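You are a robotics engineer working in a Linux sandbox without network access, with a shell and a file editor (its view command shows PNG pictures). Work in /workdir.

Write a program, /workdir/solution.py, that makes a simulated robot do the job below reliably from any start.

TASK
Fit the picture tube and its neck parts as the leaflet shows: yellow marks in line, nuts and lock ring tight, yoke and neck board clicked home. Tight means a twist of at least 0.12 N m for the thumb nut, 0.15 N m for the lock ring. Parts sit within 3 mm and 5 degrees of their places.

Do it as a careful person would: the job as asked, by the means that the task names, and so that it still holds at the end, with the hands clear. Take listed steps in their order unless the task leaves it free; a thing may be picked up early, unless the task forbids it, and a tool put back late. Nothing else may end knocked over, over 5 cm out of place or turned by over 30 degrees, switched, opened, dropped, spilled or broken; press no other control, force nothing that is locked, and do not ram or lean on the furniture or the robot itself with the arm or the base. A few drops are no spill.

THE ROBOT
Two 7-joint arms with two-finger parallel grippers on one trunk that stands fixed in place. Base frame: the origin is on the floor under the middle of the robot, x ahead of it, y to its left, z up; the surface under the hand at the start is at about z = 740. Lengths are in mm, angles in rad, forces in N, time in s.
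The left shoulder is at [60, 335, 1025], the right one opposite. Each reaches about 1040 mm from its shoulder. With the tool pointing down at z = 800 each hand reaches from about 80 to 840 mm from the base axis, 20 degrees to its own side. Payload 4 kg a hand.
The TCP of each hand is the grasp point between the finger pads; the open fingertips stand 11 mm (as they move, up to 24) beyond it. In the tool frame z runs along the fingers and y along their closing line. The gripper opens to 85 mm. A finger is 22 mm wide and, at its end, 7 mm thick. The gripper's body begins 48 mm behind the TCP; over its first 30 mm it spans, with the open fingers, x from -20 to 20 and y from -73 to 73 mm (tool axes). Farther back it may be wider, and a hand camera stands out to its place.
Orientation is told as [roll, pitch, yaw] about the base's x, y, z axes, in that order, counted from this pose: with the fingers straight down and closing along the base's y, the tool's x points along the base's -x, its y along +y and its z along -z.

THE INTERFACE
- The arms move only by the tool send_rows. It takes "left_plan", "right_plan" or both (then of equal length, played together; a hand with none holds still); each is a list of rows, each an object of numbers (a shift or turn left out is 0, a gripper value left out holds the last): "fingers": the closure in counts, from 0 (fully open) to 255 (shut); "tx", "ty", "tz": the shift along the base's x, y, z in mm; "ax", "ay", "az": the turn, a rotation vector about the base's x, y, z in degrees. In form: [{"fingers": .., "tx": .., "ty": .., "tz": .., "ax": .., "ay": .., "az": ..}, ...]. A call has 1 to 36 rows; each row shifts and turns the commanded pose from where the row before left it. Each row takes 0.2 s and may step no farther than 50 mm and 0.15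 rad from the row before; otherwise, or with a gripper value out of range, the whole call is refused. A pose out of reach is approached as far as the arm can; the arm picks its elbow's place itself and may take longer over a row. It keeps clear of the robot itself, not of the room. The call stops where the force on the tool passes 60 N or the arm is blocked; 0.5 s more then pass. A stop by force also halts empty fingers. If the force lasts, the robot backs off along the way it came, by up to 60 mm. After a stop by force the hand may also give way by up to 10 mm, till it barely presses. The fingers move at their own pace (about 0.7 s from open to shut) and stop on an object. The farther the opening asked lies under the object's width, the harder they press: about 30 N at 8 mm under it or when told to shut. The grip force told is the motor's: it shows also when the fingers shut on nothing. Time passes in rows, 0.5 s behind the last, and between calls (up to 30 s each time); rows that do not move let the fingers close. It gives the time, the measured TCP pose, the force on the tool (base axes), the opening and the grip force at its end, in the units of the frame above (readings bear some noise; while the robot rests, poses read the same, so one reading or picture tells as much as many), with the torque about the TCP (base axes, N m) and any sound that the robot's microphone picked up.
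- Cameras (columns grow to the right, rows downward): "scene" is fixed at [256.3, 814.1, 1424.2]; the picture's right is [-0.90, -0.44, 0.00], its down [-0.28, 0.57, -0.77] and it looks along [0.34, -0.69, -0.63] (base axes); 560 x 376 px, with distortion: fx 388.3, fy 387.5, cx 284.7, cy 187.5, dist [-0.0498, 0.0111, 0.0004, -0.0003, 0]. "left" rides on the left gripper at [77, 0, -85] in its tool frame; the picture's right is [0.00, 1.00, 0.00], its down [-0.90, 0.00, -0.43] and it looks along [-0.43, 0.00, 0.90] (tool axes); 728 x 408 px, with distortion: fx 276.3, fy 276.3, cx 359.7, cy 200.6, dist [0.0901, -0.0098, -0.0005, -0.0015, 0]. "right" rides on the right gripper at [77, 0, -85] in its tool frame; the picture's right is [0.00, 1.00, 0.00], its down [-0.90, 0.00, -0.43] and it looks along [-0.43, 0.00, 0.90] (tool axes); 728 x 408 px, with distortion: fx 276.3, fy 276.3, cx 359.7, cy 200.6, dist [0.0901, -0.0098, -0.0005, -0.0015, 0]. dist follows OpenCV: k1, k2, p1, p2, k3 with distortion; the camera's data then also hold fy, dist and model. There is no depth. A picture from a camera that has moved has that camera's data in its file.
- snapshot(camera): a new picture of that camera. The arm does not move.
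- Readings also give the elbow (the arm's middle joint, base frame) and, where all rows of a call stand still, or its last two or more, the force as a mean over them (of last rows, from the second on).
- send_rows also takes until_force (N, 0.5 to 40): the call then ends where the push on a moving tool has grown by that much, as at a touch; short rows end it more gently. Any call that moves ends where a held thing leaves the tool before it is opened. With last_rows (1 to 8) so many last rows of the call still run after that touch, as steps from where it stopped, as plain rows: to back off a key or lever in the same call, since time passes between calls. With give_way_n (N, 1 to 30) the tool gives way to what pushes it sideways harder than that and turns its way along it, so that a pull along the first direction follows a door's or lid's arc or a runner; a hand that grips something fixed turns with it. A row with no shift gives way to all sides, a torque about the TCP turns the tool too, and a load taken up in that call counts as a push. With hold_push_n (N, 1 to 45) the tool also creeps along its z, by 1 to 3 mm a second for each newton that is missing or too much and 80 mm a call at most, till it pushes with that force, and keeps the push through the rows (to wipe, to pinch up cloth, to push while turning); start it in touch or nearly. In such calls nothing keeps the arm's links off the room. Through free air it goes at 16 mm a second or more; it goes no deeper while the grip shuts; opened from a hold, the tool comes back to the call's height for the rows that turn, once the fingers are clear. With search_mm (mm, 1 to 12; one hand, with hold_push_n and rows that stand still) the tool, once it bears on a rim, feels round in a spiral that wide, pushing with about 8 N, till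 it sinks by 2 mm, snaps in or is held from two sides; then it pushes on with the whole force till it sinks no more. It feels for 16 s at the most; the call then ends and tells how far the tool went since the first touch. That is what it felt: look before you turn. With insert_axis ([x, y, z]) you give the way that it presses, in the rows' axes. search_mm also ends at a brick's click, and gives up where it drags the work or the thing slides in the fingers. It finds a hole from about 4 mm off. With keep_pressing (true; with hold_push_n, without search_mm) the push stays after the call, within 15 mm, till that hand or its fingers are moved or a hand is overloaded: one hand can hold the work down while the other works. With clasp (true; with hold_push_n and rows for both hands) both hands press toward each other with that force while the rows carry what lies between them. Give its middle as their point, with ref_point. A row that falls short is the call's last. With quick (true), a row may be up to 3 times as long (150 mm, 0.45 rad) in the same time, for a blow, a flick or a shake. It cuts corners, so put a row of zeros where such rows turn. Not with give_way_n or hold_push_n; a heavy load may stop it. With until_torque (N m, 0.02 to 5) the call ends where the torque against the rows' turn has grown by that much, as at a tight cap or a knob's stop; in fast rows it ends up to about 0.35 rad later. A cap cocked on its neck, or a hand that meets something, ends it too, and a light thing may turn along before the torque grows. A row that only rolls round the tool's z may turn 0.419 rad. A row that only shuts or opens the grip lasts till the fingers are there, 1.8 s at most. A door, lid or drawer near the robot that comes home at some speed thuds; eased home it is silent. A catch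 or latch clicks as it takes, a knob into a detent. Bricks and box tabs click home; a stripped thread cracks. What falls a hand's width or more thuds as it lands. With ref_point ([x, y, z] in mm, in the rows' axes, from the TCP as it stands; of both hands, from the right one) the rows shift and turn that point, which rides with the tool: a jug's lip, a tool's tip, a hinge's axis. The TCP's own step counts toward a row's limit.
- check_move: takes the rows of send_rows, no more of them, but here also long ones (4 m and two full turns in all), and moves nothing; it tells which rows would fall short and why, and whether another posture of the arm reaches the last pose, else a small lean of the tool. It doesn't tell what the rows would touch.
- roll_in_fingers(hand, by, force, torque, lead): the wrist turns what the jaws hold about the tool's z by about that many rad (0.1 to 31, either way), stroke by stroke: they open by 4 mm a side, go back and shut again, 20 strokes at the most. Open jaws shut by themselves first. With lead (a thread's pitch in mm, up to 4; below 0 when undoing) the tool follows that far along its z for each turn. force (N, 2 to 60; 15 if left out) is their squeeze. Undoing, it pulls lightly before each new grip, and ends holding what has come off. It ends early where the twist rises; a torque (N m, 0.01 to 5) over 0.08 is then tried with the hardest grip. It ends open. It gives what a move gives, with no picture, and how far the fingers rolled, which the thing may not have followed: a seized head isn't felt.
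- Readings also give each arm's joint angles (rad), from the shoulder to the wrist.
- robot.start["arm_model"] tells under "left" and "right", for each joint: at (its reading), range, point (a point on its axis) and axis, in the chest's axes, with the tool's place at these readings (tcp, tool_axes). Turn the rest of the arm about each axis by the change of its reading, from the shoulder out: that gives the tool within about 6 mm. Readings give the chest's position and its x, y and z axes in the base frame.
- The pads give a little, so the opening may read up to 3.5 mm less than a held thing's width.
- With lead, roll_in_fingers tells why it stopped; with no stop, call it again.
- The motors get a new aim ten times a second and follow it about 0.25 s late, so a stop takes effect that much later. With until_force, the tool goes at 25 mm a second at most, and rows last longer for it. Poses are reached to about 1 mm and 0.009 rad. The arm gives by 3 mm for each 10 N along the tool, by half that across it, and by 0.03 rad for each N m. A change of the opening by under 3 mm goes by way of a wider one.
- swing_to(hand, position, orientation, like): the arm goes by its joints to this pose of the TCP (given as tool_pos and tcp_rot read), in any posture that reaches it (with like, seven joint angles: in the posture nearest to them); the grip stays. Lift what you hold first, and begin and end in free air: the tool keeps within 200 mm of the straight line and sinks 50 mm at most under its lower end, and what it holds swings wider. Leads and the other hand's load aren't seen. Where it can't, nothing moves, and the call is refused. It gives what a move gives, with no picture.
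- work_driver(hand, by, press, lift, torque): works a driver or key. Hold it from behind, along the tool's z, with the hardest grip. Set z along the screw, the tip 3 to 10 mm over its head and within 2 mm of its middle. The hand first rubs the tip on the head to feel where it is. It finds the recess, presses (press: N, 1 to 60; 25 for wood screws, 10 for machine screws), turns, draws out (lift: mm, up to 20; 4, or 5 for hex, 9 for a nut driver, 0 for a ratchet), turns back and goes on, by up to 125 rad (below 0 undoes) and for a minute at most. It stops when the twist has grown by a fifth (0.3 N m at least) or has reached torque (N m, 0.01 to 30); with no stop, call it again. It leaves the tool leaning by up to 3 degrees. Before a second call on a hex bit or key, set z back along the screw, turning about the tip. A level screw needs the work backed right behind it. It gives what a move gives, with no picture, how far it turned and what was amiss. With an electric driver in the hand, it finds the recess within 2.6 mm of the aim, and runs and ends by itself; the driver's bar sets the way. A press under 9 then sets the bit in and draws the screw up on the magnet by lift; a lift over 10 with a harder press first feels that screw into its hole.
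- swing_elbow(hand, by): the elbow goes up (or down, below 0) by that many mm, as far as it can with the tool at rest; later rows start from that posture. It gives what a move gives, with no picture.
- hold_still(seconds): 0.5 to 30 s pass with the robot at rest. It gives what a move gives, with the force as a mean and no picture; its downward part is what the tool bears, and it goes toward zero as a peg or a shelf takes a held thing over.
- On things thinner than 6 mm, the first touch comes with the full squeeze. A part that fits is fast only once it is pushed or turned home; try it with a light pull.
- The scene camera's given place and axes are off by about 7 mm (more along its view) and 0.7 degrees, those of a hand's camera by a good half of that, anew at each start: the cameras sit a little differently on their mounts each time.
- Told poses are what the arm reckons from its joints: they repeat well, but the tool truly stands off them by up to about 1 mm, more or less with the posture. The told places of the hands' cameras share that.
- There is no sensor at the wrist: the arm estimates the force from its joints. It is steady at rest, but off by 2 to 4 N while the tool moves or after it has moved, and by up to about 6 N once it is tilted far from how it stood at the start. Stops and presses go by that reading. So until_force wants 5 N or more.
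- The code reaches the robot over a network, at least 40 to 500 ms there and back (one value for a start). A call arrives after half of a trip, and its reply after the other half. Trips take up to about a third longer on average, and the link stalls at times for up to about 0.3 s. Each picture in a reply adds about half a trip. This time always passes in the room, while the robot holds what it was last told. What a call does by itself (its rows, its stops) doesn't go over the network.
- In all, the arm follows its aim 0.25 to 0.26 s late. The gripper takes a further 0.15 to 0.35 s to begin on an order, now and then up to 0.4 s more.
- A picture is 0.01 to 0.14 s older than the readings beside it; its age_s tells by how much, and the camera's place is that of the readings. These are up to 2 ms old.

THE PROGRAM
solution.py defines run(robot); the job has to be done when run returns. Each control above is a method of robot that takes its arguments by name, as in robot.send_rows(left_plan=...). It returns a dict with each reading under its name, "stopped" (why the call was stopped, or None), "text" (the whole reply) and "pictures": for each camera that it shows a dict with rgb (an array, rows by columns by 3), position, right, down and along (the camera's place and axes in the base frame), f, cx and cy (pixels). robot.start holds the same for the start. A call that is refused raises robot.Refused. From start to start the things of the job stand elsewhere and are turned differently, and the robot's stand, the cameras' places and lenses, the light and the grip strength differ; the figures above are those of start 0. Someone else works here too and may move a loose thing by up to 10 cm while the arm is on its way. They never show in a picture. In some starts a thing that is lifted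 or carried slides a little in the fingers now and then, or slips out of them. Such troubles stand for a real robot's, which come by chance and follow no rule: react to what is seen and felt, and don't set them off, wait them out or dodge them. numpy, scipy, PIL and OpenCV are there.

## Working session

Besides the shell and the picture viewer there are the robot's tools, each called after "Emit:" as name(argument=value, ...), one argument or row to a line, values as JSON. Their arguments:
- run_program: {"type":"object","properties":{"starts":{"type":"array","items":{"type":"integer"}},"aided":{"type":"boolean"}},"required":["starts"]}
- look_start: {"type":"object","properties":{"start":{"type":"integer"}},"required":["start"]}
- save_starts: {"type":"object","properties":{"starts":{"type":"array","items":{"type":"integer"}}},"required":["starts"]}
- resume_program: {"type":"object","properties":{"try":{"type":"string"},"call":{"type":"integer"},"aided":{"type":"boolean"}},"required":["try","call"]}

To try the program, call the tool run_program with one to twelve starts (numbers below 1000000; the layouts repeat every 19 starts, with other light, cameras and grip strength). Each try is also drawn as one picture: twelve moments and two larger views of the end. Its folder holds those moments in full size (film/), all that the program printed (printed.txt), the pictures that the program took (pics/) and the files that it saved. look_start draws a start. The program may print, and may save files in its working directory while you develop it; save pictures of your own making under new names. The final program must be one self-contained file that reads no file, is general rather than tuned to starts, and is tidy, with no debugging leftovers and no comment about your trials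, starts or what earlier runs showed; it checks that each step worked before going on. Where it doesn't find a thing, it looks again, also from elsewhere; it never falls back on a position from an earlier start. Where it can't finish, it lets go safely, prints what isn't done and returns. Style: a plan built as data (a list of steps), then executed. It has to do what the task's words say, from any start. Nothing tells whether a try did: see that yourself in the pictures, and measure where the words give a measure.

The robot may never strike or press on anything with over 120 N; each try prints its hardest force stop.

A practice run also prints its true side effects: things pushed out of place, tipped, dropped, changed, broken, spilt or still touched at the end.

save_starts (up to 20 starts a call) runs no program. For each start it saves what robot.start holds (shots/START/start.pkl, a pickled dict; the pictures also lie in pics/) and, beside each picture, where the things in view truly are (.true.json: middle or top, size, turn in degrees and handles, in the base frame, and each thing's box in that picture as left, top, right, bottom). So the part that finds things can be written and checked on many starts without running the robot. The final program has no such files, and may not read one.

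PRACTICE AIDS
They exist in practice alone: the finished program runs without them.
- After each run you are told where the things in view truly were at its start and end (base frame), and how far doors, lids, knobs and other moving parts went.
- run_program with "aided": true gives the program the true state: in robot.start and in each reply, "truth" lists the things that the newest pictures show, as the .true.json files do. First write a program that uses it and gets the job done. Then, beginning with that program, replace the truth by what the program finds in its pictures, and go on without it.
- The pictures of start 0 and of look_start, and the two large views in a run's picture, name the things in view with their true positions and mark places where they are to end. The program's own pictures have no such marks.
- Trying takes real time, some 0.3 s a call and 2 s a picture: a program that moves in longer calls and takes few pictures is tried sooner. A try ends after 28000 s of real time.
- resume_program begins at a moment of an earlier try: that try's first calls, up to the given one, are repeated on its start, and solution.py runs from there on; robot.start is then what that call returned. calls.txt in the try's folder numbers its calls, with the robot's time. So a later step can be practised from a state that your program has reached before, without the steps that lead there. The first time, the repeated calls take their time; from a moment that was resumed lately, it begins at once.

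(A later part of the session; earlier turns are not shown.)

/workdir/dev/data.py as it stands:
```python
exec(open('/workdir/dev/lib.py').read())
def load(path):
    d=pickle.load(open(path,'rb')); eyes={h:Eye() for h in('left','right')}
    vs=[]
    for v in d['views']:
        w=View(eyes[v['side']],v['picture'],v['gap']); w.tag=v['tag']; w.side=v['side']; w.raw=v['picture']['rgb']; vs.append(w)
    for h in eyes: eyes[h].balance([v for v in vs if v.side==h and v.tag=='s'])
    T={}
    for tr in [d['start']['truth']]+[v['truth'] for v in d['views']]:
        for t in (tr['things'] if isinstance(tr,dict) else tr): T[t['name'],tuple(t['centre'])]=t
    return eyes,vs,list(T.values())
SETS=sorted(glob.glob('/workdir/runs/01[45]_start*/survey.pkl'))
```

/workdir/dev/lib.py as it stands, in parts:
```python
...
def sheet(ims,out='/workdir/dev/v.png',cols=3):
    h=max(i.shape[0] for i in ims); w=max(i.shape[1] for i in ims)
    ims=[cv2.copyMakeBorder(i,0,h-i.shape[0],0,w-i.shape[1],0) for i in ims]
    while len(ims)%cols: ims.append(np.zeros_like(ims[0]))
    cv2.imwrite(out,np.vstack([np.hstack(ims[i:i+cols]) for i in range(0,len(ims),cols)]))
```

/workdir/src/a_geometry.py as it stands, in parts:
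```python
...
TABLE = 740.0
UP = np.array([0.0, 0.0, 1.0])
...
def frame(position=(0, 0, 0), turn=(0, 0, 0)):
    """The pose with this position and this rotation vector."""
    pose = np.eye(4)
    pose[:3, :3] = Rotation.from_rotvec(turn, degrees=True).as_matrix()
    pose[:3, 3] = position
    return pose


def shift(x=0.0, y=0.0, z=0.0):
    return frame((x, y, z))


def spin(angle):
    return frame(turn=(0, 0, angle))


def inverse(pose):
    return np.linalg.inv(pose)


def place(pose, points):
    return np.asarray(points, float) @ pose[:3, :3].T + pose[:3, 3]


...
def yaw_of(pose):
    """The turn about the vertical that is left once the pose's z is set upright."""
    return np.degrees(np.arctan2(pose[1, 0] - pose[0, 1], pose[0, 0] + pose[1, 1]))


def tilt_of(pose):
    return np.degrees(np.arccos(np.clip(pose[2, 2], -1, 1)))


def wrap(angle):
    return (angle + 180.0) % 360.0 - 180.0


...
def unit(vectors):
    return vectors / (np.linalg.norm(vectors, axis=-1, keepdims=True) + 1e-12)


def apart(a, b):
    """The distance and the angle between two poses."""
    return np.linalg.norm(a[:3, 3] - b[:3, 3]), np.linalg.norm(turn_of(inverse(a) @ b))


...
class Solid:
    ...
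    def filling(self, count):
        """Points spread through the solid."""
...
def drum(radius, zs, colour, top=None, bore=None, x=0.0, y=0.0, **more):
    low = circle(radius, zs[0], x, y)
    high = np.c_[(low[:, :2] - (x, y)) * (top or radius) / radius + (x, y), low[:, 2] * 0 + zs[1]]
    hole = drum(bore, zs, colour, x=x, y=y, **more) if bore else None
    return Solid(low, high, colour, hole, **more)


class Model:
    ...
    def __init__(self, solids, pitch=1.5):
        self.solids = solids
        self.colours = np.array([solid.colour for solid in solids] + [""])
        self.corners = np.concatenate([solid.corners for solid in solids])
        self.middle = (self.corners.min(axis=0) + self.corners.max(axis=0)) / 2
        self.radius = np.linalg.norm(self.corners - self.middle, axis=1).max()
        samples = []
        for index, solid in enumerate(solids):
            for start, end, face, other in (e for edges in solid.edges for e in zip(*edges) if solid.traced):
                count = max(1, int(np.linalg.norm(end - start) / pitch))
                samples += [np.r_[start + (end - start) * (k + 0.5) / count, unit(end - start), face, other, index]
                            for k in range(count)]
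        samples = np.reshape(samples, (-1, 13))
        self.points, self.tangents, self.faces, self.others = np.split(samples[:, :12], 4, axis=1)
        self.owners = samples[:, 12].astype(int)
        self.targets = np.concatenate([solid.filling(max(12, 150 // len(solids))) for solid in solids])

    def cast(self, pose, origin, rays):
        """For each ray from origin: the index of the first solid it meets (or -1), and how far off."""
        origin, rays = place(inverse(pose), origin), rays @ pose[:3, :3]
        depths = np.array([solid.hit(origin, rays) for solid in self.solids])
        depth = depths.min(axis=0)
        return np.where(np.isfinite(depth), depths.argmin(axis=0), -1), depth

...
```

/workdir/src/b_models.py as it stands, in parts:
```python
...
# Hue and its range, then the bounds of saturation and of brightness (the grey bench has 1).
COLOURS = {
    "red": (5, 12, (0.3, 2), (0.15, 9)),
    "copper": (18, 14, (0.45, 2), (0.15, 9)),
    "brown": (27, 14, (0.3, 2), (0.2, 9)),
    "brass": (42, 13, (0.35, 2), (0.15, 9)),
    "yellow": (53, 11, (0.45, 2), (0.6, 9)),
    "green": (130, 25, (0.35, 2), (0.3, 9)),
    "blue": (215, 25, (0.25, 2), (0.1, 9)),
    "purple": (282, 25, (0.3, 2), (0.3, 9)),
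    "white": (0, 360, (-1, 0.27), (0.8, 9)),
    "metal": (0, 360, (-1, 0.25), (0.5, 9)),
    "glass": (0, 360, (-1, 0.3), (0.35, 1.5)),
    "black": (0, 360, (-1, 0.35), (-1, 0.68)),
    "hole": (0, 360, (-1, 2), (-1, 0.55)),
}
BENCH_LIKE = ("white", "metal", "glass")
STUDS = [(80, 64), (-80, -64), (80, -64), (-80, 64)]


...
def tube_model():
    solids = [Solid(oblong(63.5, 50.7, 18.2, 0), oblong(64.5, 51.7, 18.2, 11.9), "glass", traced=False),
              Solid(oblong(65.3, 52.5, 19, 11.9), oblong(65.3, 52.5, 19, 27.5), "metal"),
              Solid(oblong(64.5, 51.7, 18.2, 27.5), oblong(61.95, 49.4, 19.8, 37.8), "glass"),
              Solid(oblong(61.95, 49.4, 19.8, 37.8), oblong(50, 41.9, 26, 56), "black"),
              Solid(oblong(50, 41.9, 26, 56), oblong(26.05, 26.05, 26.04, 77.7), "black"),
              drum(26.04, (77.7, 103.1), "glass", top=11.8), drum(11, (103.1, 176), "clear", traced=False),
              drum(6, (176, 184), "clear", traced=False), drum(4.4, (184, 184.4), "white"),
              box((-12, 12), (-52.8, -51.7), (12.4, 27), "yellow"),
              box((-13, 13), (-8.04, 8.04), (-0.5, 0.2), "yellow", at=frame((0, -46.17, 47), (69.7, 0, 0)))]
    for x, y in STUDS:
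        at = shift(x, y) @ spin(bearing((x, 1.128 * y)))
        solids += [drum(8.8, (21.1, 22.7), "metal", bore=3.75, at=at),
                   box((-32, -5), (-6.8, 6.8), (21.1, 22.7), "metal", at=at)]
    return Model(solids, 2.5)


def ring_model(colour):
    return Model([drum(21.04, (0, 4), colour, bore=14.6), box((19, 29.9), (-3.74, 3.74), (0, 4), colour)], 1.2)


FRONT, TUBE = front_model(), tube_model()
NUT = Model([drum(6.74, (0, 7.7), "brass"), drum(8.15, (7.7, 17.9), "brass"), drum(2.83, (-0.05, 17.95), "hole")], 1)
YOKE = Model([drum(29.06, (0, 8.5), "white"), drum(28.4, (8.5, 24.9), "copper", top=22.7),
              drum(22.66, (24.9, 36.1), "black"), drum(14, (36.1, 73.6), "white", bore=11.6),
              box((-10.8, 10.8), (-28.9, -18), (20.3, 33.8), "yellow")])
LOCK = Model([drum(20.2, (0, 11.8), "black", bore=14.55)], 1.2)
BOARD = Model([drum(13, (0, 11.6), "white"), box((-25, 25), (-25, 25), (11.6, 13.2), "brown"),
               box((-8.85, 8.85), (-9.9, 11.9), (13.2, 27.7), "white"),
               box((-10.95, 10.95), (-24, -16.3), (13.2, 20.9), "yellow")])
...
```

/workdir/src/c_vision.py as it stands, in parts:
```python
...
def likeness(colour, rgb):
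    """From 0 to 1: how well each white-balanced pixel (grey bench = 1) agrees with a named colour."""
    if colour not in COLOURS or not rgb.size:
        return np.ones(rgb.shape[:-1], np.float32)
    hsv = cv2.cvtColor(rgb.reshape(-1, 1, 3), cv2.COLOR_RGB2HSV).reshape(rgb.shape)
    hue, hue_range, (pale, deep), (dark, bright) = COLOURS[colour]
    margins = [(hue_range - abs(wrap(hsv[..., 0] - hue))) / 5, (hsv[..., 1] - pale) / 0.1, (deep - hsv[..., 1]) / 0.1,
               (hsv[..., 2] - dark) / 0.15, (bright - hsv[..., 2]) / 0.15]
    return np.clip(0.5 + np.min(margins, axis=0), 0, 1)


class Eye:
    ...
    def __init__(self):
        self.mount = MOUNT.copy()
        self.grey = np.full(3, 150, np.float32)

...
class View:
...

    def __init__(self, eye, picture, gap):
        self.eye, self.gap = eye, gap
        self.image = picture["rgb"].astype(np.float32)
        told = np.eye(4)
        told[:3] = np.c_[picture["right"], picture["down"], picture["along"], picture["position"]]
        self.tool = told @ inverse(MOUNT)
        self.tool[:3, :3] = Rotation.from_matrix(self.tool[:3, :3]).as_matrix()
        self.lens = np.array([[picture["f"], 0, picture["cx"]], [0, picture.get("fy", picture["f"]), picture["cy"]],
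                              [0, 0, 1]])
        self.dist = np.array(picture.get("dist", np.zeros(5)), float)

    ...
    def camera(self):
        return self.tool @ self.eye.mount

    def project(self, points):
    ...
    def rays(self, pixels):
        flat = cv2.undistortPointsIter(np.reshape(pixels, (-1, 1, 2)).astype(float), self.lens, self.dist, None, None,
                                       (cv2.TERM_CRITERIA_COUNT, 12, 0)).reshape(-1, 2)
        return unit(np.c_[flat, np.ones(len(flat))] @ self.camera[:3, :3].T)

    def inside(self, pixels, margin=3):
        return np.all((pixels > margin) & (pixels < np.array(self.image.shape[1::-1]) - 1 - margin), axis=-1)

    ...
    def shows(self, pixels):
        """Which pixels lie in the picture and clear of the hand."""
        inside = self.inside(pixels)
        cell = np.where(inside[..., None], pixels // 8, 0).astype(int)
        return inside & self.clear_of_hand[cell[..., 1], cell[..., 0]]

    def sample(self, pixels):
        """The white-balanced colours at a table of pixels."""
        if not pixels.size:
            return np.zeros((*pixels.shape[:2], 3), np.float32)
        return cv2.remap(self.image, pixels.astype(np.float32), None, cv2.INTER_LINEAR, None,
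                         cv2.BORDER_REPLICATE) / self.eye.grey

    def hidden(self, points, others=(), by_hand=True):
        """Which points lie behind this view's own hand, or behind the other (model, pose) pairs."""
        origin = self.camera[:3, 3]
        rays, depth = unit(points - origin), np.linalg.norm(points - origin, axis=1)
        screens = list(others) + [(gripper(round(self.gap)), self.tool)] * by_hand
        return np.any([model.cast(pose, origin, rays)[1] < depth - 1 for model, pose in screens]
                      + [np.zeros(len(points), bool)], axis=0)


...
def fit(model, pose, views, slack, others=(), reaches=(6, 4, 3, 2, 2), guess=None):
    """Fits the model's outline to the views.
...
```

```bash
cd /workdir && cat >> dev/data.py <<'E'
MOUNTS=pickle.load(open('/workdir/dev/mounts.pkl','rb'))
RINGS={c:ring_model(c) for c in('purple','white','green')}
def model_of(t):
    n=t['name']
    return RINGS[n.split()[0]] if 'magnet' in n else {'television front':FRONT,'picture tube':TUBE,'thumb nut':NUT,'deflection yoke':YOKE,'lock ring':LOCK,'neck board':BOARD}.get(n)
def true_pose(t):
    m=model_of(t); return frame((*t['centre'][:2],t['foot_top_z'][0]),(0,0,t['yaw']))@shift(-m.middle[0],-m.middle[1])
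def loadc(p):
    eyes,vs,T=load(p)
    for h in eyes: eyes[h].mount=MOUNTS[p,h]
    return eyes,vs,[t for t in T if model_of(t) is not None]
E
cat > dev/t4.py <<'E'
exec(open('/workdir/dev/data.py').read())
from collections import defaultdict
S=defaultdict(list)
for p in SETS:
    eyes,vs,T=loadc(p)
    tube=[(TUBE,true_pose(t)) for t in T if t['name']=='picture tube']
    for t in T:
        if t['tilt']>2: print(p[14:26],t); continue
        m=model_of(t); P=true_pose(t); oth=[] if m is TUBE else tube
        s=fit(m,P,vs,(2,2,1,.3,.3,2),oth,reaches=(3,2)); P=s.pose
        for v in vs:
            o=v.camera[:3,3]; pts=place(P,m.targets); px=v.project(pts); k=v.shows(px)&~v.hidden(pts,oth,False)
            if k.sum()<30: continue
            r=unit(pts[k]-o); met,d=m.cast(P,o,r); same=np.ones(len(r),bool)
            for dd in((1.2,0),(-1.2,0),(0,1.2),(0,-1.2)): same&=m.colours[m.cast(P,o,v.rays(px[k]+dd))[0]]==m.colours[met]
            c=v.sample(px[k][None])[0]; hsv=cv2.cvtColor(c[None],cv2.COLOR_RGB2HSV)[0]
            for col in np.unique(m.colours[met][same]):
                q=same&(m.colours[met]==col); S[t['name'],col].append(np.c_[hsv[q],likeness(col,c[q])])
for k in sorted(S):
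    a=np.concatenate(S[k]); h0=COLOURS.get(k[1],[0])[0]; a[:,0]=h0+wrap(a[:,0]-h0)
    print('%-20s %-7s'%k,'H',np.percentile(a[:,0],[2,10,50,90,98]).round(),'S',np.percentile(a[:,1],[2,10,50,90,98]),'V',np.percentile(a[:,2],[2,10,50,90,98]),'like %.2f'%a[:,3].mean())
E
python3 dev/t4.py
```

```text
014_start1/s {'name': 'lock ring', 'centre': [735.0, -357.0, 751.0], 'size': [40.0, 40.0, 12.0], 'yaw': 105.0, 'tilt': 15, 'foot_top_z': [739.0, 763.0]}
014_start3/s {'name': 'thumb nut', 'centre': [470.0, 355.0, 747.0], 'size': [16.0, 16.0, 18.0], 'yaw': 108.0, 'tilt': 90, 'foot_top_z': [737.0, 758.0]}
014_start7/s {'name': 'picture tube', 'centre': [596.0, 375.0, 843.0], 'size': [178.0, 146.0, 185.0], 'yaw': 84.0, 'tilt': 11, 'foot_top_z': [734.0, 952.0]}
014_start7/s {'name': 'deflection yoke', 'centre': [685.0, -157.0, 781.0], 'size': [58.0, 58.0, 74.0], 'yaw': -171.0, 'tilt': 9, 'foot_top_z': [738.0, 824.0]}
015_start11/ {'name': 'thumb nut', 'centre': [459.0, 252.0, 747.0], 'size': [16.0, 16.0, 18.0], 'yaw': 95.0, 'tilt': 90, 'foot_top_z': [737.0, 758.0]}
015_start12/ {'name': 'picture tube', 'centre': [601.0, 390.0, 843.0], 'size': [178.0, 146.0, 185.0], 'yaw': 157.0, 'tilt': 10, 'foot_top_z': [734.0, 953.0]}
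015_start12/ {'name': 'deflection yoke', 'centre': [535.0, -269.0, 781.0], 'size': [58.0, 58.0, 74.0], 'yaw': -35.0, 'tilt': 10, 'foot_top_z': [738.0, 825.0]}
015_start13/ {'name': 'neck board', 'centre': [679.0, -56.0, 759.0], 'size': [50.0, 50.0, 28.0], 'yaw': 0.0, 'tilt': 27, 'foot_top_z': [735.0, 783.0]}
015_start16/ {'name': 'picture tube', 'centre': [587.0, 85.0, 843.0], 'size': [178.0, 146.0, 185.0], 'yaw': -98.0, 'tilt': 11, 'foot_top_z': [733.0, 953.0]}
015_start16/ {'name': 'neck board', 'centre': [634.0, -454.0, 759.0], 'size': [50.0, 50.0, 28.0], 'yaw': -47.0, 'tilt': 28, 'foot_top_z': [730.0, 788.0]}
015_start17/ {'name': 'picture tube', 'centre': [708.0, 327.0, 841.0], 'size': [178.0, 146.0, 185.0], 'yaw': 91.0, 'tilt': 10, 'foot_top_z': [735.0, 947.0]}
015_start22/ {'name': 'thumb nut', 'centre': [470.0, 355.0, 747.0], 'size': [16.0, 16.0, 18.0], 'yaw': 108.0, 'tilt': 90, 'foot_top_z': [737.0, 758.0]}
015_start24/ {'name': 'picture tube', 'centre': [586.0, 323.0, 844.0], 'size': [178.0, 146.0, 185.0], 'yaw': -18.0, 'tilt': 13, 'foot_top_z': [732.0, 956.0]}
015_start25/ {'name': 'thumb nut', 'centre': [356.0, 99.0, 747.0], 'size': [16.0, 16.0, 18.0], 'yaw': 100.0, 'tilt': 90, 'foot_top_z': [737.0, 758.0]}
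015_start26/ {'name': 'picture tube', 'centre': [596.0, 375.0, 843.0], 'size': [178.0, 146.0, 185.0], 'yaw': 84.0, 'tilt': 11, 'foot_top_z': [734.0, 952.0]}
015_start26/ {'name': 'deflection yoke', 'centre': [685.0, -157.0, 781.0], 'size': [58.0, 58.0, 74.0], 'yaw': -171.0, 'tilt': 9, 'foot_top_z': [738.0, 824.0]}
015_start27/ {'name': 'picture tube', 'centre': [616.0, 237.0, 843.0], 'size': [178.0, 146.0, 185.0], 'yaw': 17.0, 'tilt': 13, 'foot_top_z': [732.0, 955.0]}
015_start29/ {'name': 'picture tube', 'centre': [587.0, 375.0, 843.0], 'size': [178.0, 146.0, 185.0], 'yaw': -52.0, 'tilt': 10, 'foot_top_z': [732.0, 954.0]}
deflection yoke      black   H [-148.  -95.   14.   52.  126.] S [0.   0.01 0.04 0.26 0.53] V [0.11 0.28 0.4  0.52 0.62] like 0.93
deflection yoke      copper  H [15. 17. 20. 22. 24.] S [0.43 0.64 0.77 0.83 0.88] V [0.44 0.53 0.72 0.87 1.  ] like 0.97
deflection yoke      white   H [30. 34. 41. 48. 56.] S [0.05 0.08 0.12 0.18 0.2 ] V [0.49 0.76 1.11 1.45 1.62] like 0.87
deflection yoke      yellow  H [43. 46. 48. 50. 52.] S [0.55 0.61 0.72 0.84 0.88] V [0.72 0.88 1.42 1.6  1.68] like 0.98
green magnet ring    green   H [130. 131. 133. 139. 147.] S [0.33 0.39 0.46 0.53 0.57] V [0.76 0.99 1.14 1.29 1.4 ] like 0.96
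lock ring            black   H [-162. -127.   -1.   68.  156.] S [0.   0.01 0.03 0.07 0.17] V [0.12 0.17 0.38 0.57 0.75] like 0.95
neck board           brown   H [23. 26. 28. 30. 33.] S [0.35 0.42 0.59 0.68 0.74] V [0.57 0.71 0.93 1.14 1.26] like 0.99
neck board           white   H [ 27.  31.  41.  61. 146.] S [0.02 0.05 0.1  0.25 0.33] V [0.74 0.89 1.49 1.75 1.9 ] like 0.91
neck board           yellow  H [43. 46. 49. 54. 58.] S [0.54 0.6  0.71 0.82 0.96] V [0.72 1.14 1.57 1.76 1.91] like 0.98
picture tube         black   H [-159. -121.   -2.   72.  153.] S [0.   0.01 0.02 0.05 0.09] V [0.29 0.34 0.42 0.48 0.53] like 1.00
picture tube         clear   H [-10.  40.  65. 106. 137.] S [0.01 0.02 0.04 0.09 0.11] V [0.59 0.65 0.79 1.03 1.28] like 1.00
picture tube         glass   H [ 78.  96. 130. 150. 162.] S [0.03 0.05 0.06 0.08 0.1 ] V [0.52 0.59 0.73 0.86 0.99] like 1.00
picture tube         metal   H [-157.   13.   38.   63.  141.] S [0.   0.01 0.05 0.08 0.09] V [0.61 0.76 0.92 1.12 1.48] like 0.99
picture tube         white   H [40. 43. 47. 61. 79.] S [0.03 0.04 0.07 0.11 0.11] V [1.17 1.33 1.46 1.6  1.62] like 0.99
picture tube         yellow  H [46. 47. 49. 52. 54.] S [0.53 0.59 0.76 0.86 0.89] V [0.92 1.06 1.29 1.47 1.6 ] like 1.00
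purple magnet ring   purple  H [263. 269. 272. 273. 274.] S [0.37 0.41 0.45 0.5  0.53] V [0.83 1.07 1.22 1.36 1.46] like 0.99
television front     black   H [-154. -105.    0.   18.  113.] S [0.   0.01 0.02 0.44 0.59] V [0.41 0.46 0.57 0.91 1.21] like 0.65
television front     brown   H [10. 21. 27. 29. 30.] S [0.27 0.35 0.59 0.68 0.71] V [0.69 0.8  1.01 1.21 1.39] like 0.91
television front     metal   H [-118.   -9.    9.   19.   28.] S [0.01 0.03 0.09 0.23 0.58] V [0.57 0.93 1.18 1.53 1.7 ] like 0.90
television front     red     H [6. 7. 8. 9. 9.] S [0.44 0.51 0.63 0.77 0.84] V [0.43 0.55 0.91 1.2  1.32] like 1.00
television front     yellow  H [41. 44. 47. 52. 57.] S [0.55 0.64 0.76 0.9  0.97] V [0.96 1.2  1.49 1.65 1.74] like 0.94
thumb nut            brass   H [36. 37. 39. 50. 66.] S [0.1  0.35 0.62 0.69 0.73] V [0.48 0.57 0.92 1.58 1.76] like 0.89
thumb nut            hole    H [15. 27. 37. 45. 51.] S [0.37 0.64 0.92 1.   1.  ] V [0.14 0.21 0.41 0.76 1.2 ] like 0.75
white magnet ring    white   H [-175. -157.  -29.   58.  169.] S [0.   0.01 0.02 0.06 0.12] V [1.15 1.48 1.64 1.82 1.96] like 1.00
```

```bash
cd /workdir && python3 - <<'E'
s=open('src/b_models.py').read()
a=s.index('COLOURS = {'); b=s.index('STUDS =')
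s=s[:a]+'''COLOURS = {
    "red": (6, 9, (0.33, 2), (0.2, 9)),
    "copper": (20, 8, (0.42, 2), (0.2, 9)),
    "brown": (28, 9, (0.3, 2), (0.3, 9)),
    "brass": (46, 14, (0.25, 2), (0.25, 9)),
    "yellow": (50, 11, (0.42, 2), (0.55, 9)),
    "green": (134, 20, (0.26, 2), (0.4, 9)),
    "blue": (215, 25, (0.25, 2), (0.2, 9)),
    "purple": (272, 20, (0.26, 2), (0.4, 9)),
    "white": (0, 360, (-1, 0.2), (1.15, 9)),
    "ivory": (0, 360, (-1, 0.3), (0.6, 9)),
    "metal": (0, 360, (-1, 0.22), (0.55, 9)),
    "glass": (0, 360, (-1, 0.2), (0.5, 1.2)),
    "black": (0, 360, (-1, 0.24), (-1, 0.62)),
    "hole": (0, 360, (-1, 2), (-1, 0.7)),
}
BENCH_LIKE = ("ivory", "metal", "glass")
'''+s[b:]
s=s.replace('''drum(29.06, (0, 8.5), "white")''','''drum(29.06, (0, 8.5), "ivory")''').replace('''(36.1, 73.6), "white"''','''(36.1, 73.6), "ivory"''')
s=s.replace('''drum(13, (0, 11.6), "white")''','''drum(13, (0, 11.6), "ivory")''').replace('''(13.2, 27.7), "white")''','''(13.2, 27.7), "ivory")''').replace('''(184, 184.4), "white")''','''(184, 184.4), "ivory")''')
open('src/b_models.py','w').write(s)

s=open('src/a_geometry.py').read()
s=s.replace('''        self.targets = np.concatenate([solid.filling(max(12, 150 // len(solids))) for solid in solids])
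''','''        halo = self.points + (2 + self.radius / 15) * unit(self.faces + self.others)
        self.targets = np.concatenate([solid.filling(max(12, 100 // len(solids))) for solid in solids]
                                      + [halo[::1 + len(halo) // 120]])
''')
open('src/a_geometry.py','w').write(s)

s=open('src/c_vision.py').read()
s=s.replace('''    hue, hue_range, (pale, deep), (dark, bright) = COLOURS[colour]
    margins = [(hue_range - abs(wrap(hsv[..., 0] - hue))) / 5, (hsv[..., 1] - pale) / 0.1, (deep - hsv[..., 1]) / 0.1,
''','''    hue, hue_range, (pale, deep), (dark, bright) = COLOURS[colour]
    saturation = hsv[..., 1] * np.minimum(hsv[..., 2] / 0.45, 1)
    margins = [(hue_range - abs(wrap(hsv[..., 0] - hue))) / 5, (saturation - pale) / 0.1, (deep - saturation) / 0.1,
''')
s=s.replace('''    def __init__(self, eye, picture, gap):
        self.eye, self.gap = eye, gap
''','''    def __init__(self, eye, picture, gap):
        self.eye, self.gap, self.maps = eye, gap, {}
''')
s=s.replace('''    def hidden(self, points, others''','''    def like(self, colour, pixels):
        """How well these pixels agree with a named colour."""
        if colour not in self.maps:
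            self.maps[colour] = (255 * likeness(colour, self.image / self.eye.grey)).astype(np.uint8)
        columns, rows = (np.clip(pixels[..., k] + 0.5, 0, self.image.shape[1 - k] - 1).astype(int) for k in (0, 1))
        return self.maps[colour][rows, columns] / 255

    def hidden(self, points, others''')
open('src/c_vision.py','w').write(s)
E
cat > src/d_find.py <<'E'


# ---------------------------------------------------------------------------------------------------- finding

# Of a kind of part: its model and telling colour; the bands (colour, height, radii, least share) that hint at it from
# above, a share below 0 meaning "at most"; how it may stand; by how much it may lean; whether its yaw shows.
Kind = namedtuple("Kind", "name model colour bands stances leans marked")
Found = namedtuple("Found", "pose score colours edges spread")


def yaws(step):
    return [spin(angle) for angle in range(0, 360, step)]


def ring_kind(colour):
    bands = [(colour, 12, 15, 21, 0.6), (colour, 12, 0, 9, -0.3), (colour, 12, 28, 34, -0.4)]
    return Kind(colour + " ring", ring_model(colour), colour, bands, yaws(15), (12,), True)


KINDS = {kind.name: kind for kind in (
    Kind("front", FRONT, "red", [("red", 0, 60, 80, 0.7), ("red", 0, 0, 30, -0.3)], yaws(10), (), True),
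    Kind("tube", TUBE, "black", [("black", 65, 34, 46, 0.7), ("glass", 95, 0, 22, 0.6), ("black", 95, 8, 20, -0.4)],
         yaws(15), (6, 12), True),
    Kind("nut", NUT, "brass", [("brass", 10, 0, 8, 0.5), ("brass", 8, 20, 26, -0.25)],
         [np.eye(4), frame(turn=(180, 0, 0))] + [turn @ frame(turn=(0, 90, 0)) for turn in yaws(20)], (), False),
    Kind("yoke", YOKE, "copper", [("copper", 16, 22, 30, 0.25), ("ivory", 60, 0, 13, 0.6), ("copper", 16, 42, 50, -0.4)],
         yaws(15), (10, 18), True),
    ring_kind("purple"), ring_kind("white"), ring_kind("green"),
    Kind("lock ring", LOCK, "black", [("black", 9, 15, 20, 0.6), ("black", 9, 0, 6, -0.8), ("black", 9, 29, 35, -0.4)],
         [np.eye(4)], (10, 18), False),
    Kind("neck board", BOARD, "brown", [("brown", 11, 14, 25, 0.3), ("ivory", 22, 0, 9, 0.6), ("yellow", 16, 15, 26, 0.05),
                                        ("brown", 11, 42, 50, -0.4)], yaws(15), (14, 28), True))}
BENCH = ((240, 880), (-620, 620))
CELL = 2.5


def hints(kind, views, area, most):
    """The places in the area where the colours, seen from above, best fit the kind's bands."""
    places = np.dstack(np.meshgrid(*[np.arange(low, high, CELL) for low, high in area], [TABLE + 4]))
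    total, count = np.zeros(places.shape[:2]), np.full(places.shape[:2], 0.3)
    for view in views:
        fits, seen = 1, True
        for colour, height, inner, outer, share in kind.bands:
            pixels = view.project(places + height * UP)
            shown = view.shows(pixels).astype(np.float32)
            radii = np.hypot(*np.meshgrid(*[np.arange(-(outer // CELL), outer // CELL + 1) * CELL] * 2))
            band = ((radii >= inner) & (radii <= outer)).astype(np.float32)
            cover, like = (cv2.filter2D(layer.astype(np.float32), -1, band / band.sum())
                           for layer in (shown, shown * view.like(colour, pixels)))
            like /= np.maximum(cover, 0.1)
            fits = fits * (np.tanh(like / share) if share > 0 else 1 - np.tanh((like / share) ** 2 / 2))
            seen = seen & (cover > 0.5)
        total += cv2.dilate(fits * seen, np.ones((3, 3)))
        count += seen
    hint = cv2.GaussianBlur(total / count, (0, 0), 1)
    best = []
    while len(best) < most and hint.max() > 0.08:
        best.append(places[np.unravel_index(hint.argmax(), hint.shape)])
        hint[np.linalg.norm(places - best[-1], axis=2) < max(0.7 * kind.model.radius, 16)] = 0
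    return best


def agreement(kind, pose, views, others, shifts=np.zeros((1, 3))):
    """For each shift of the pose, from 0 to 1: how well the colours on and round the model agree with the views."""
    model, sums, counts = kind.model, {}, {}
    aims, middle = place(pose, model.targets), place(pose, model.middle)
    for view in views:
        origin = view.camera[:3, 3]
        rays = unit(aims - origin)
        met, depth = model.cast(pose, origin, rays)
        points = origin + rays * np.where(met < 0, np.linalg.norm(aims - origin, axis=1), depth)[:, None]
        pixels = view.project(points)
        colours = np.where(view.inside(pixels) & ~view.hidden(points, others), model.colours[met], "clear")
        moves = view.project(middle + shifts) - view.project(middle)
        for colour in set(colours) - {"clear"}:
            like = view.like(colour or kind.colour, pixels[colours == colour] + moves[:, None])
            sums[colour] = sums.get(colour, 0) + (like if colour else 1 - like).sum(axis=1)
            counts[colour] = counts.get(colour, 0) + like.shape[1]
    if sum(counts.values()) - counts.get("", 0) < 25:
        return np.zeros(len(shifts))
    weights = {colour: np.sqrt(min(count, 40)) for colour, count in counts.items()}
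    return np.exp(sum(weight * np.log(0.1 + 0.9 * sums[colour] / counts[colour]) for colour, weight in weights.items())
                  / sum(weights.values()))


def standing(model, stance, spot):
    """The model in this stance, its middle over the spot and its lowest point on the bench."""
    pose = stance.copy()
    pose[:3, 3] = 0
    pose[:3, 3] = *(spot - place(pose, model.middle))[:2], TABLE - place(pose, model.corners)[:, 2].min()
    return pose


def match(kind, spot, views, others):
    """The best pose of a part that rests near the spot."""
    model = kind.model

    def best_of(stances, spot, reach):
        across = np.linspace(-reach, reach, 9)
        shifts = np.array(list(itertools.product(across, across, (0, 8, 15))))
        results = []
        for pose in (standing(model, stance, spot) for stance in stances):
            scores = agreement(kind, pose, views, others, shifts)
            results.append((scores.max() - 0.001 * tilt_of(pose) * bool(kind.leans), shift(*shifts[scores.argmax()]) @ pose))
        return sorted(results, key=lambda result: -result[0])

    reach = 5 + model.radius / 6
    rough = best_of(kind.stances, spot, reach)
    if rough[0][0] < 0.4:
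        return Found(rough[0][1], 0, rough[0][0], 0, None)
    rivals = [pose for score, pose in rough if score > rough[0][0] - 0.08 and apart(pose, rough[0][1])[1] > 50][:1]
    leans = [np.eye(4)] + [turn @ frame(turn=(lean, 0, 0)) @ inverse(turn) for lean in kind.leans for turn in yaws(45)]
    results = []
    for pose in [rough[0][1]] + rivals:
        pose = best_of([lean @ pose for lean in leans], place(pose, model.middle), reach)[0][1]
        turns = (-20, -10, -5, 0, 5, 10, 20) if len(kind.stances) > 1 else (0,)
        pose = best_of([pose @ spin(turn) if kind.marked else spin(turn) @ pose for turn in turns],
                       place(pose, model.middle), reach / 2)[0][1]
        tip = 4 if kind.leans else 0.3
        results.append(refine(kind, pose, views, others, (5, 5, 3, tip, tip, 6)))
    return max(results, key=lambda found: found.score)


def refine(kind, pose, views, others, slack, reaches=(4, 3, 2, 2)):
    """Fits the outline, starting from a pose that is nearly right, and judges the result."""
    fitted = fit(kind.model, pose, views, slack, others, reaches)
    colours = agreement(kind, fitted.pose, views, others)[0]
    return Found(fitted.pose, colours * (1 + fitted.edges) / 2, colours, fitted.edges, fitted.spread)


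def showing(views, point, others, most=3):
    """The nearest views that show a point."""
    seen = [view for view in views if view.shows(view.project(point)) and not view.hidden(point[None], others)[0]]
    return sorted(seen, key=lambda view: np.linalg.norm(view.camera[:3, 3] - point))[:most]


def search(kind, views, others, wanted=1, area=BENCH):
    """The parts of a kind that the views show in the area, the surest first."""
    found = []
    for spot in hints(kind, views, area, 2 * wanted + 3):
        near = showing(views, spot + kind.model.middle[2] * UP, others)
        if near:
            found.append(match(kind, spot, near, others))
    sure = []
    for one in sorted(found, key=lambda one: -one.score):
        middle = place(one.pose, kind.model.middle)
        if all(np.linalg.norm(middle - place(other.pose, kind.model.middle)) > kind.model.radius for other in sure):
            sure.append(one)
    return sure
E
cat > dev/t5.py <<'E'
exec(open('/workdir/dev/data.py').read())
names=sys.argv[1].split(','); sets=SETS if len(sys.argv)<3 else [SETS[int(i)] for i in sys.argv[2].split(',')]
TN={'front':'television front','tube':'picture tube','nut':'thumb nut','yoke':'deflection yoke','lock ring':'lock ring','neck board':'neck board',**{c+' ring':c+' magnet ring' for c in RINGS}}
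for p in sets:
    eyes,vs,T=loadc(p)
    for n in names:
        k=KINDS[n]; tt=[t for t in T if t['name']==TN[n]]
        oth=[(TUBE,true_pose(t)) for t in T if t['name']=='picture tube' and n not in('tube','front')]
        t0=time.time(); F=search(k,vs,oth,len(tt)); o=[]
        for f in F[:len(tt)+1]:
            m=place(f.pose,k.model.middle); d=[np.linalg.norm(m-t['centre']) for t in tt]; t=tt[np.argmin(d)]
            if min(d)<15: o.append('[%.2f c%.2f e%.2f d%.1f y%.0f t%.0f/%d]'%(f.score,f.colours,f.edges,min(d),wrap(yaw_of(f.pose)-t['yaw'])*k.marked,tilt_of(f.pose),t['tilt']))
            else: o.append('X(%.2f c%.2f e%.2f %d,%d)'%(f.score,f.colours,f.edges,*m[:2]))
        print(SETS.index(p),p[18:25],n,len(tt),' '.join(o),'%.1fs'%(time.time()-t0),flush=True)
E
python3 dev/t5.py "front,tube,nut,yoke,purple ring,white ring,green ring,lock ring,neck board" 0,3
```

```text
0 start0/ front 1 [0.77 c0.83 e0.86 d1.7 y0 t0/0] X(0.00 c0.34 e0.00 712,-50) 4.3s
0 start0/ tube 1 [0.51 c0.86 e0.20 d0.9 y-27 t1/0] X(0.35 c0.67 e0.04 190,-160) 5.0s
0 start0/ nut 4 [0.87 c0.90 e0.93 d1.7 y-0 t0/0] [0.77 c0.89 e0.72 d1.9 y0 t90/0] [0.75 c0.88 e0.69 d2.2 y0 t90/0] [0.70 c0.87 e0.59 d2.7 y-0 t90/0] X(0.68 c0.81 e0.68 613,-378) 4.0s
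0 start0/ yoke 1 [0.90 c0.96 e0.88 d0.9 y9 t0/0] X(0.25 c0.46 e0.11 813,-365) 3.4s
0 start0/ purple ring 2 [0.94 c0.97 e0.92 d2.0 y-0 t2/0] [0.90 c0.97 e0.85 d0.4 y0 t2/0] X(0.48 c0.77 e0.23 531,-131) 4.1s
0 start0/ white ring 2 [0.87 c0.97 e0.79 d1.7 y-0 t4/0] [0.85 c0.96 e0.77 d1.5 y0 t1/0] X(0.46 c0.74 e0.25 846,-376) 3.5s
0 start0/ green ring 2 [0.92 c0.96 e0.92 d1.2 y-0 t1/0] [0.92 c0.97 e0.89 d2.4 y0 t2/0] X(0.49 c0.79 e0.25 503,-269) 3.9s
0 start0/ lock ring 1 [0.92 c0.94 e0.96 d1.8 y-0 t1/0] X(0.54 c0.72 e0.49 796,-48) 1.7s
0 start0/ neck board 1 [0.92 c0.94 e0.95 d1.2 y0 t1/0] X(0.37 c0.68 e0.09 588,-366) 4.1s
3 start7/ front 1 [0.83 c0.87 e0.92 d1.1 y-1 t0/0] X(0.26 c0.49 e0.05 341,51) 4.7s
3 start7/ tube 1 X(0.49 c0.74 e0.32 602,364) X(0.43 c0.70 e0.24 694,596) 3.6s
3 start7/ nut 4 [0.93 c0.93 e1.00 d2.3 y-0 t0/0] [0.92 c0.93 e0.98 d1.6 y-0 t0/0] [0.87 c0.89 e0.95 d1.8 y-0 t0/0] X(0.68 c0.80 e0.70 740,-611) X(0.53 c0.81 e0.31 690,-138) 4.1s
3 start7/ yoke 1 [0.85 c0.90 e0.88 d2.6 y-1 t9/9] X(0.31 c0.55 e0.13 818,-91) 3.9s
3 start7/ purple ring 2 [0.89 c0.95 e0.88 d0.9 y-0 t7/0] [0.85 c0.94 e0.80 d1.2 y1 t5/0] X(0.50 c0.78 e0.27 508,-329) 4.3s
3 start7/ white ring 2 [0.90 c0.95 e0.90 d0.9 y-1 t1/0] [0.86 c0.95 e0.82 d1.5 y-1 t3/0] X(0.50 c0.76 e0.32 774,-427) 4.2s
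3 start7/ green ring 2 [0.91 c0.95 e0.93 d0.3 y1 t1/0] [0.87 c0.95 e0.83 d1.4 y0 t1/0] X(0.48 c0.77 e0.24 505,-181) 3.6s
3 start7/ lock ring 1 [0.83 c0.89 e0.86 d0.5 y-0 t1/0] X(0.50 c0.73 e0.39 684,-162) 1.6s
3 start7/ neck board 1 [0.81 c0.87 e0.86 d1.1 y0 t2/0] X(0.40 c0.65 e0.21 852,169) 3.9s
```

```bash
cd /workdir && cat > dev/t6.py <<'E'
exec(open('/workdir/dev/data.py').read())
ims=[]
for i in (0,3,5,13):
    eyes,vs,T=loadc(SETS[i]); t=[t for t in T if t['name']=='picture tube'][0]; P=true_pose(t)
    for v in showing(vs,np.array(t['centre']),[],3):
        c=v.project(np.array(t['centre'])-(0,0,50)).astype(int); x0,y0=np.clip(c-120,0,[728-240,408-240])
        g=np.dstack(np.meshgrid(np.arange(x0,x0+240),np.arange(y0,y0+240))).astype(float)
        im=v.image[y0:y0+240,x0:x0+240]/v.eye.grey
        gr=(im[...,1]*2/(im[...,0]+im[...,2])-1)
        ims+=[np.clip(im*150,0,255).astype(np.uint8)[:,:,::-1],(np.dstack([v.like('black',g),np.clip(gr/0.07,0,1),v.like('yellow',g)])*255).astype(np.uint8)]
sheet(ims,cols=6)
E
python3 dev/t6.py
```

```text
/workdir/dev/t6.py:9: RuntimeWarning: invalid value encountered in divide
  gr=(im[...,1]*2/(im[...,0]+im[...,2])-1)
/workdir/dev/t6.py:10: RuntimeWarning: invalid value encountered in cast
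  ims+=[np.clip(im*150,0,255).astype(np.uint8)[:,:,::-1],(np.dstack([v.like('black',g),np.clip(gr/0.07,0,1),v.like('yellow',g)])*255).astype(np.uint8)]
```

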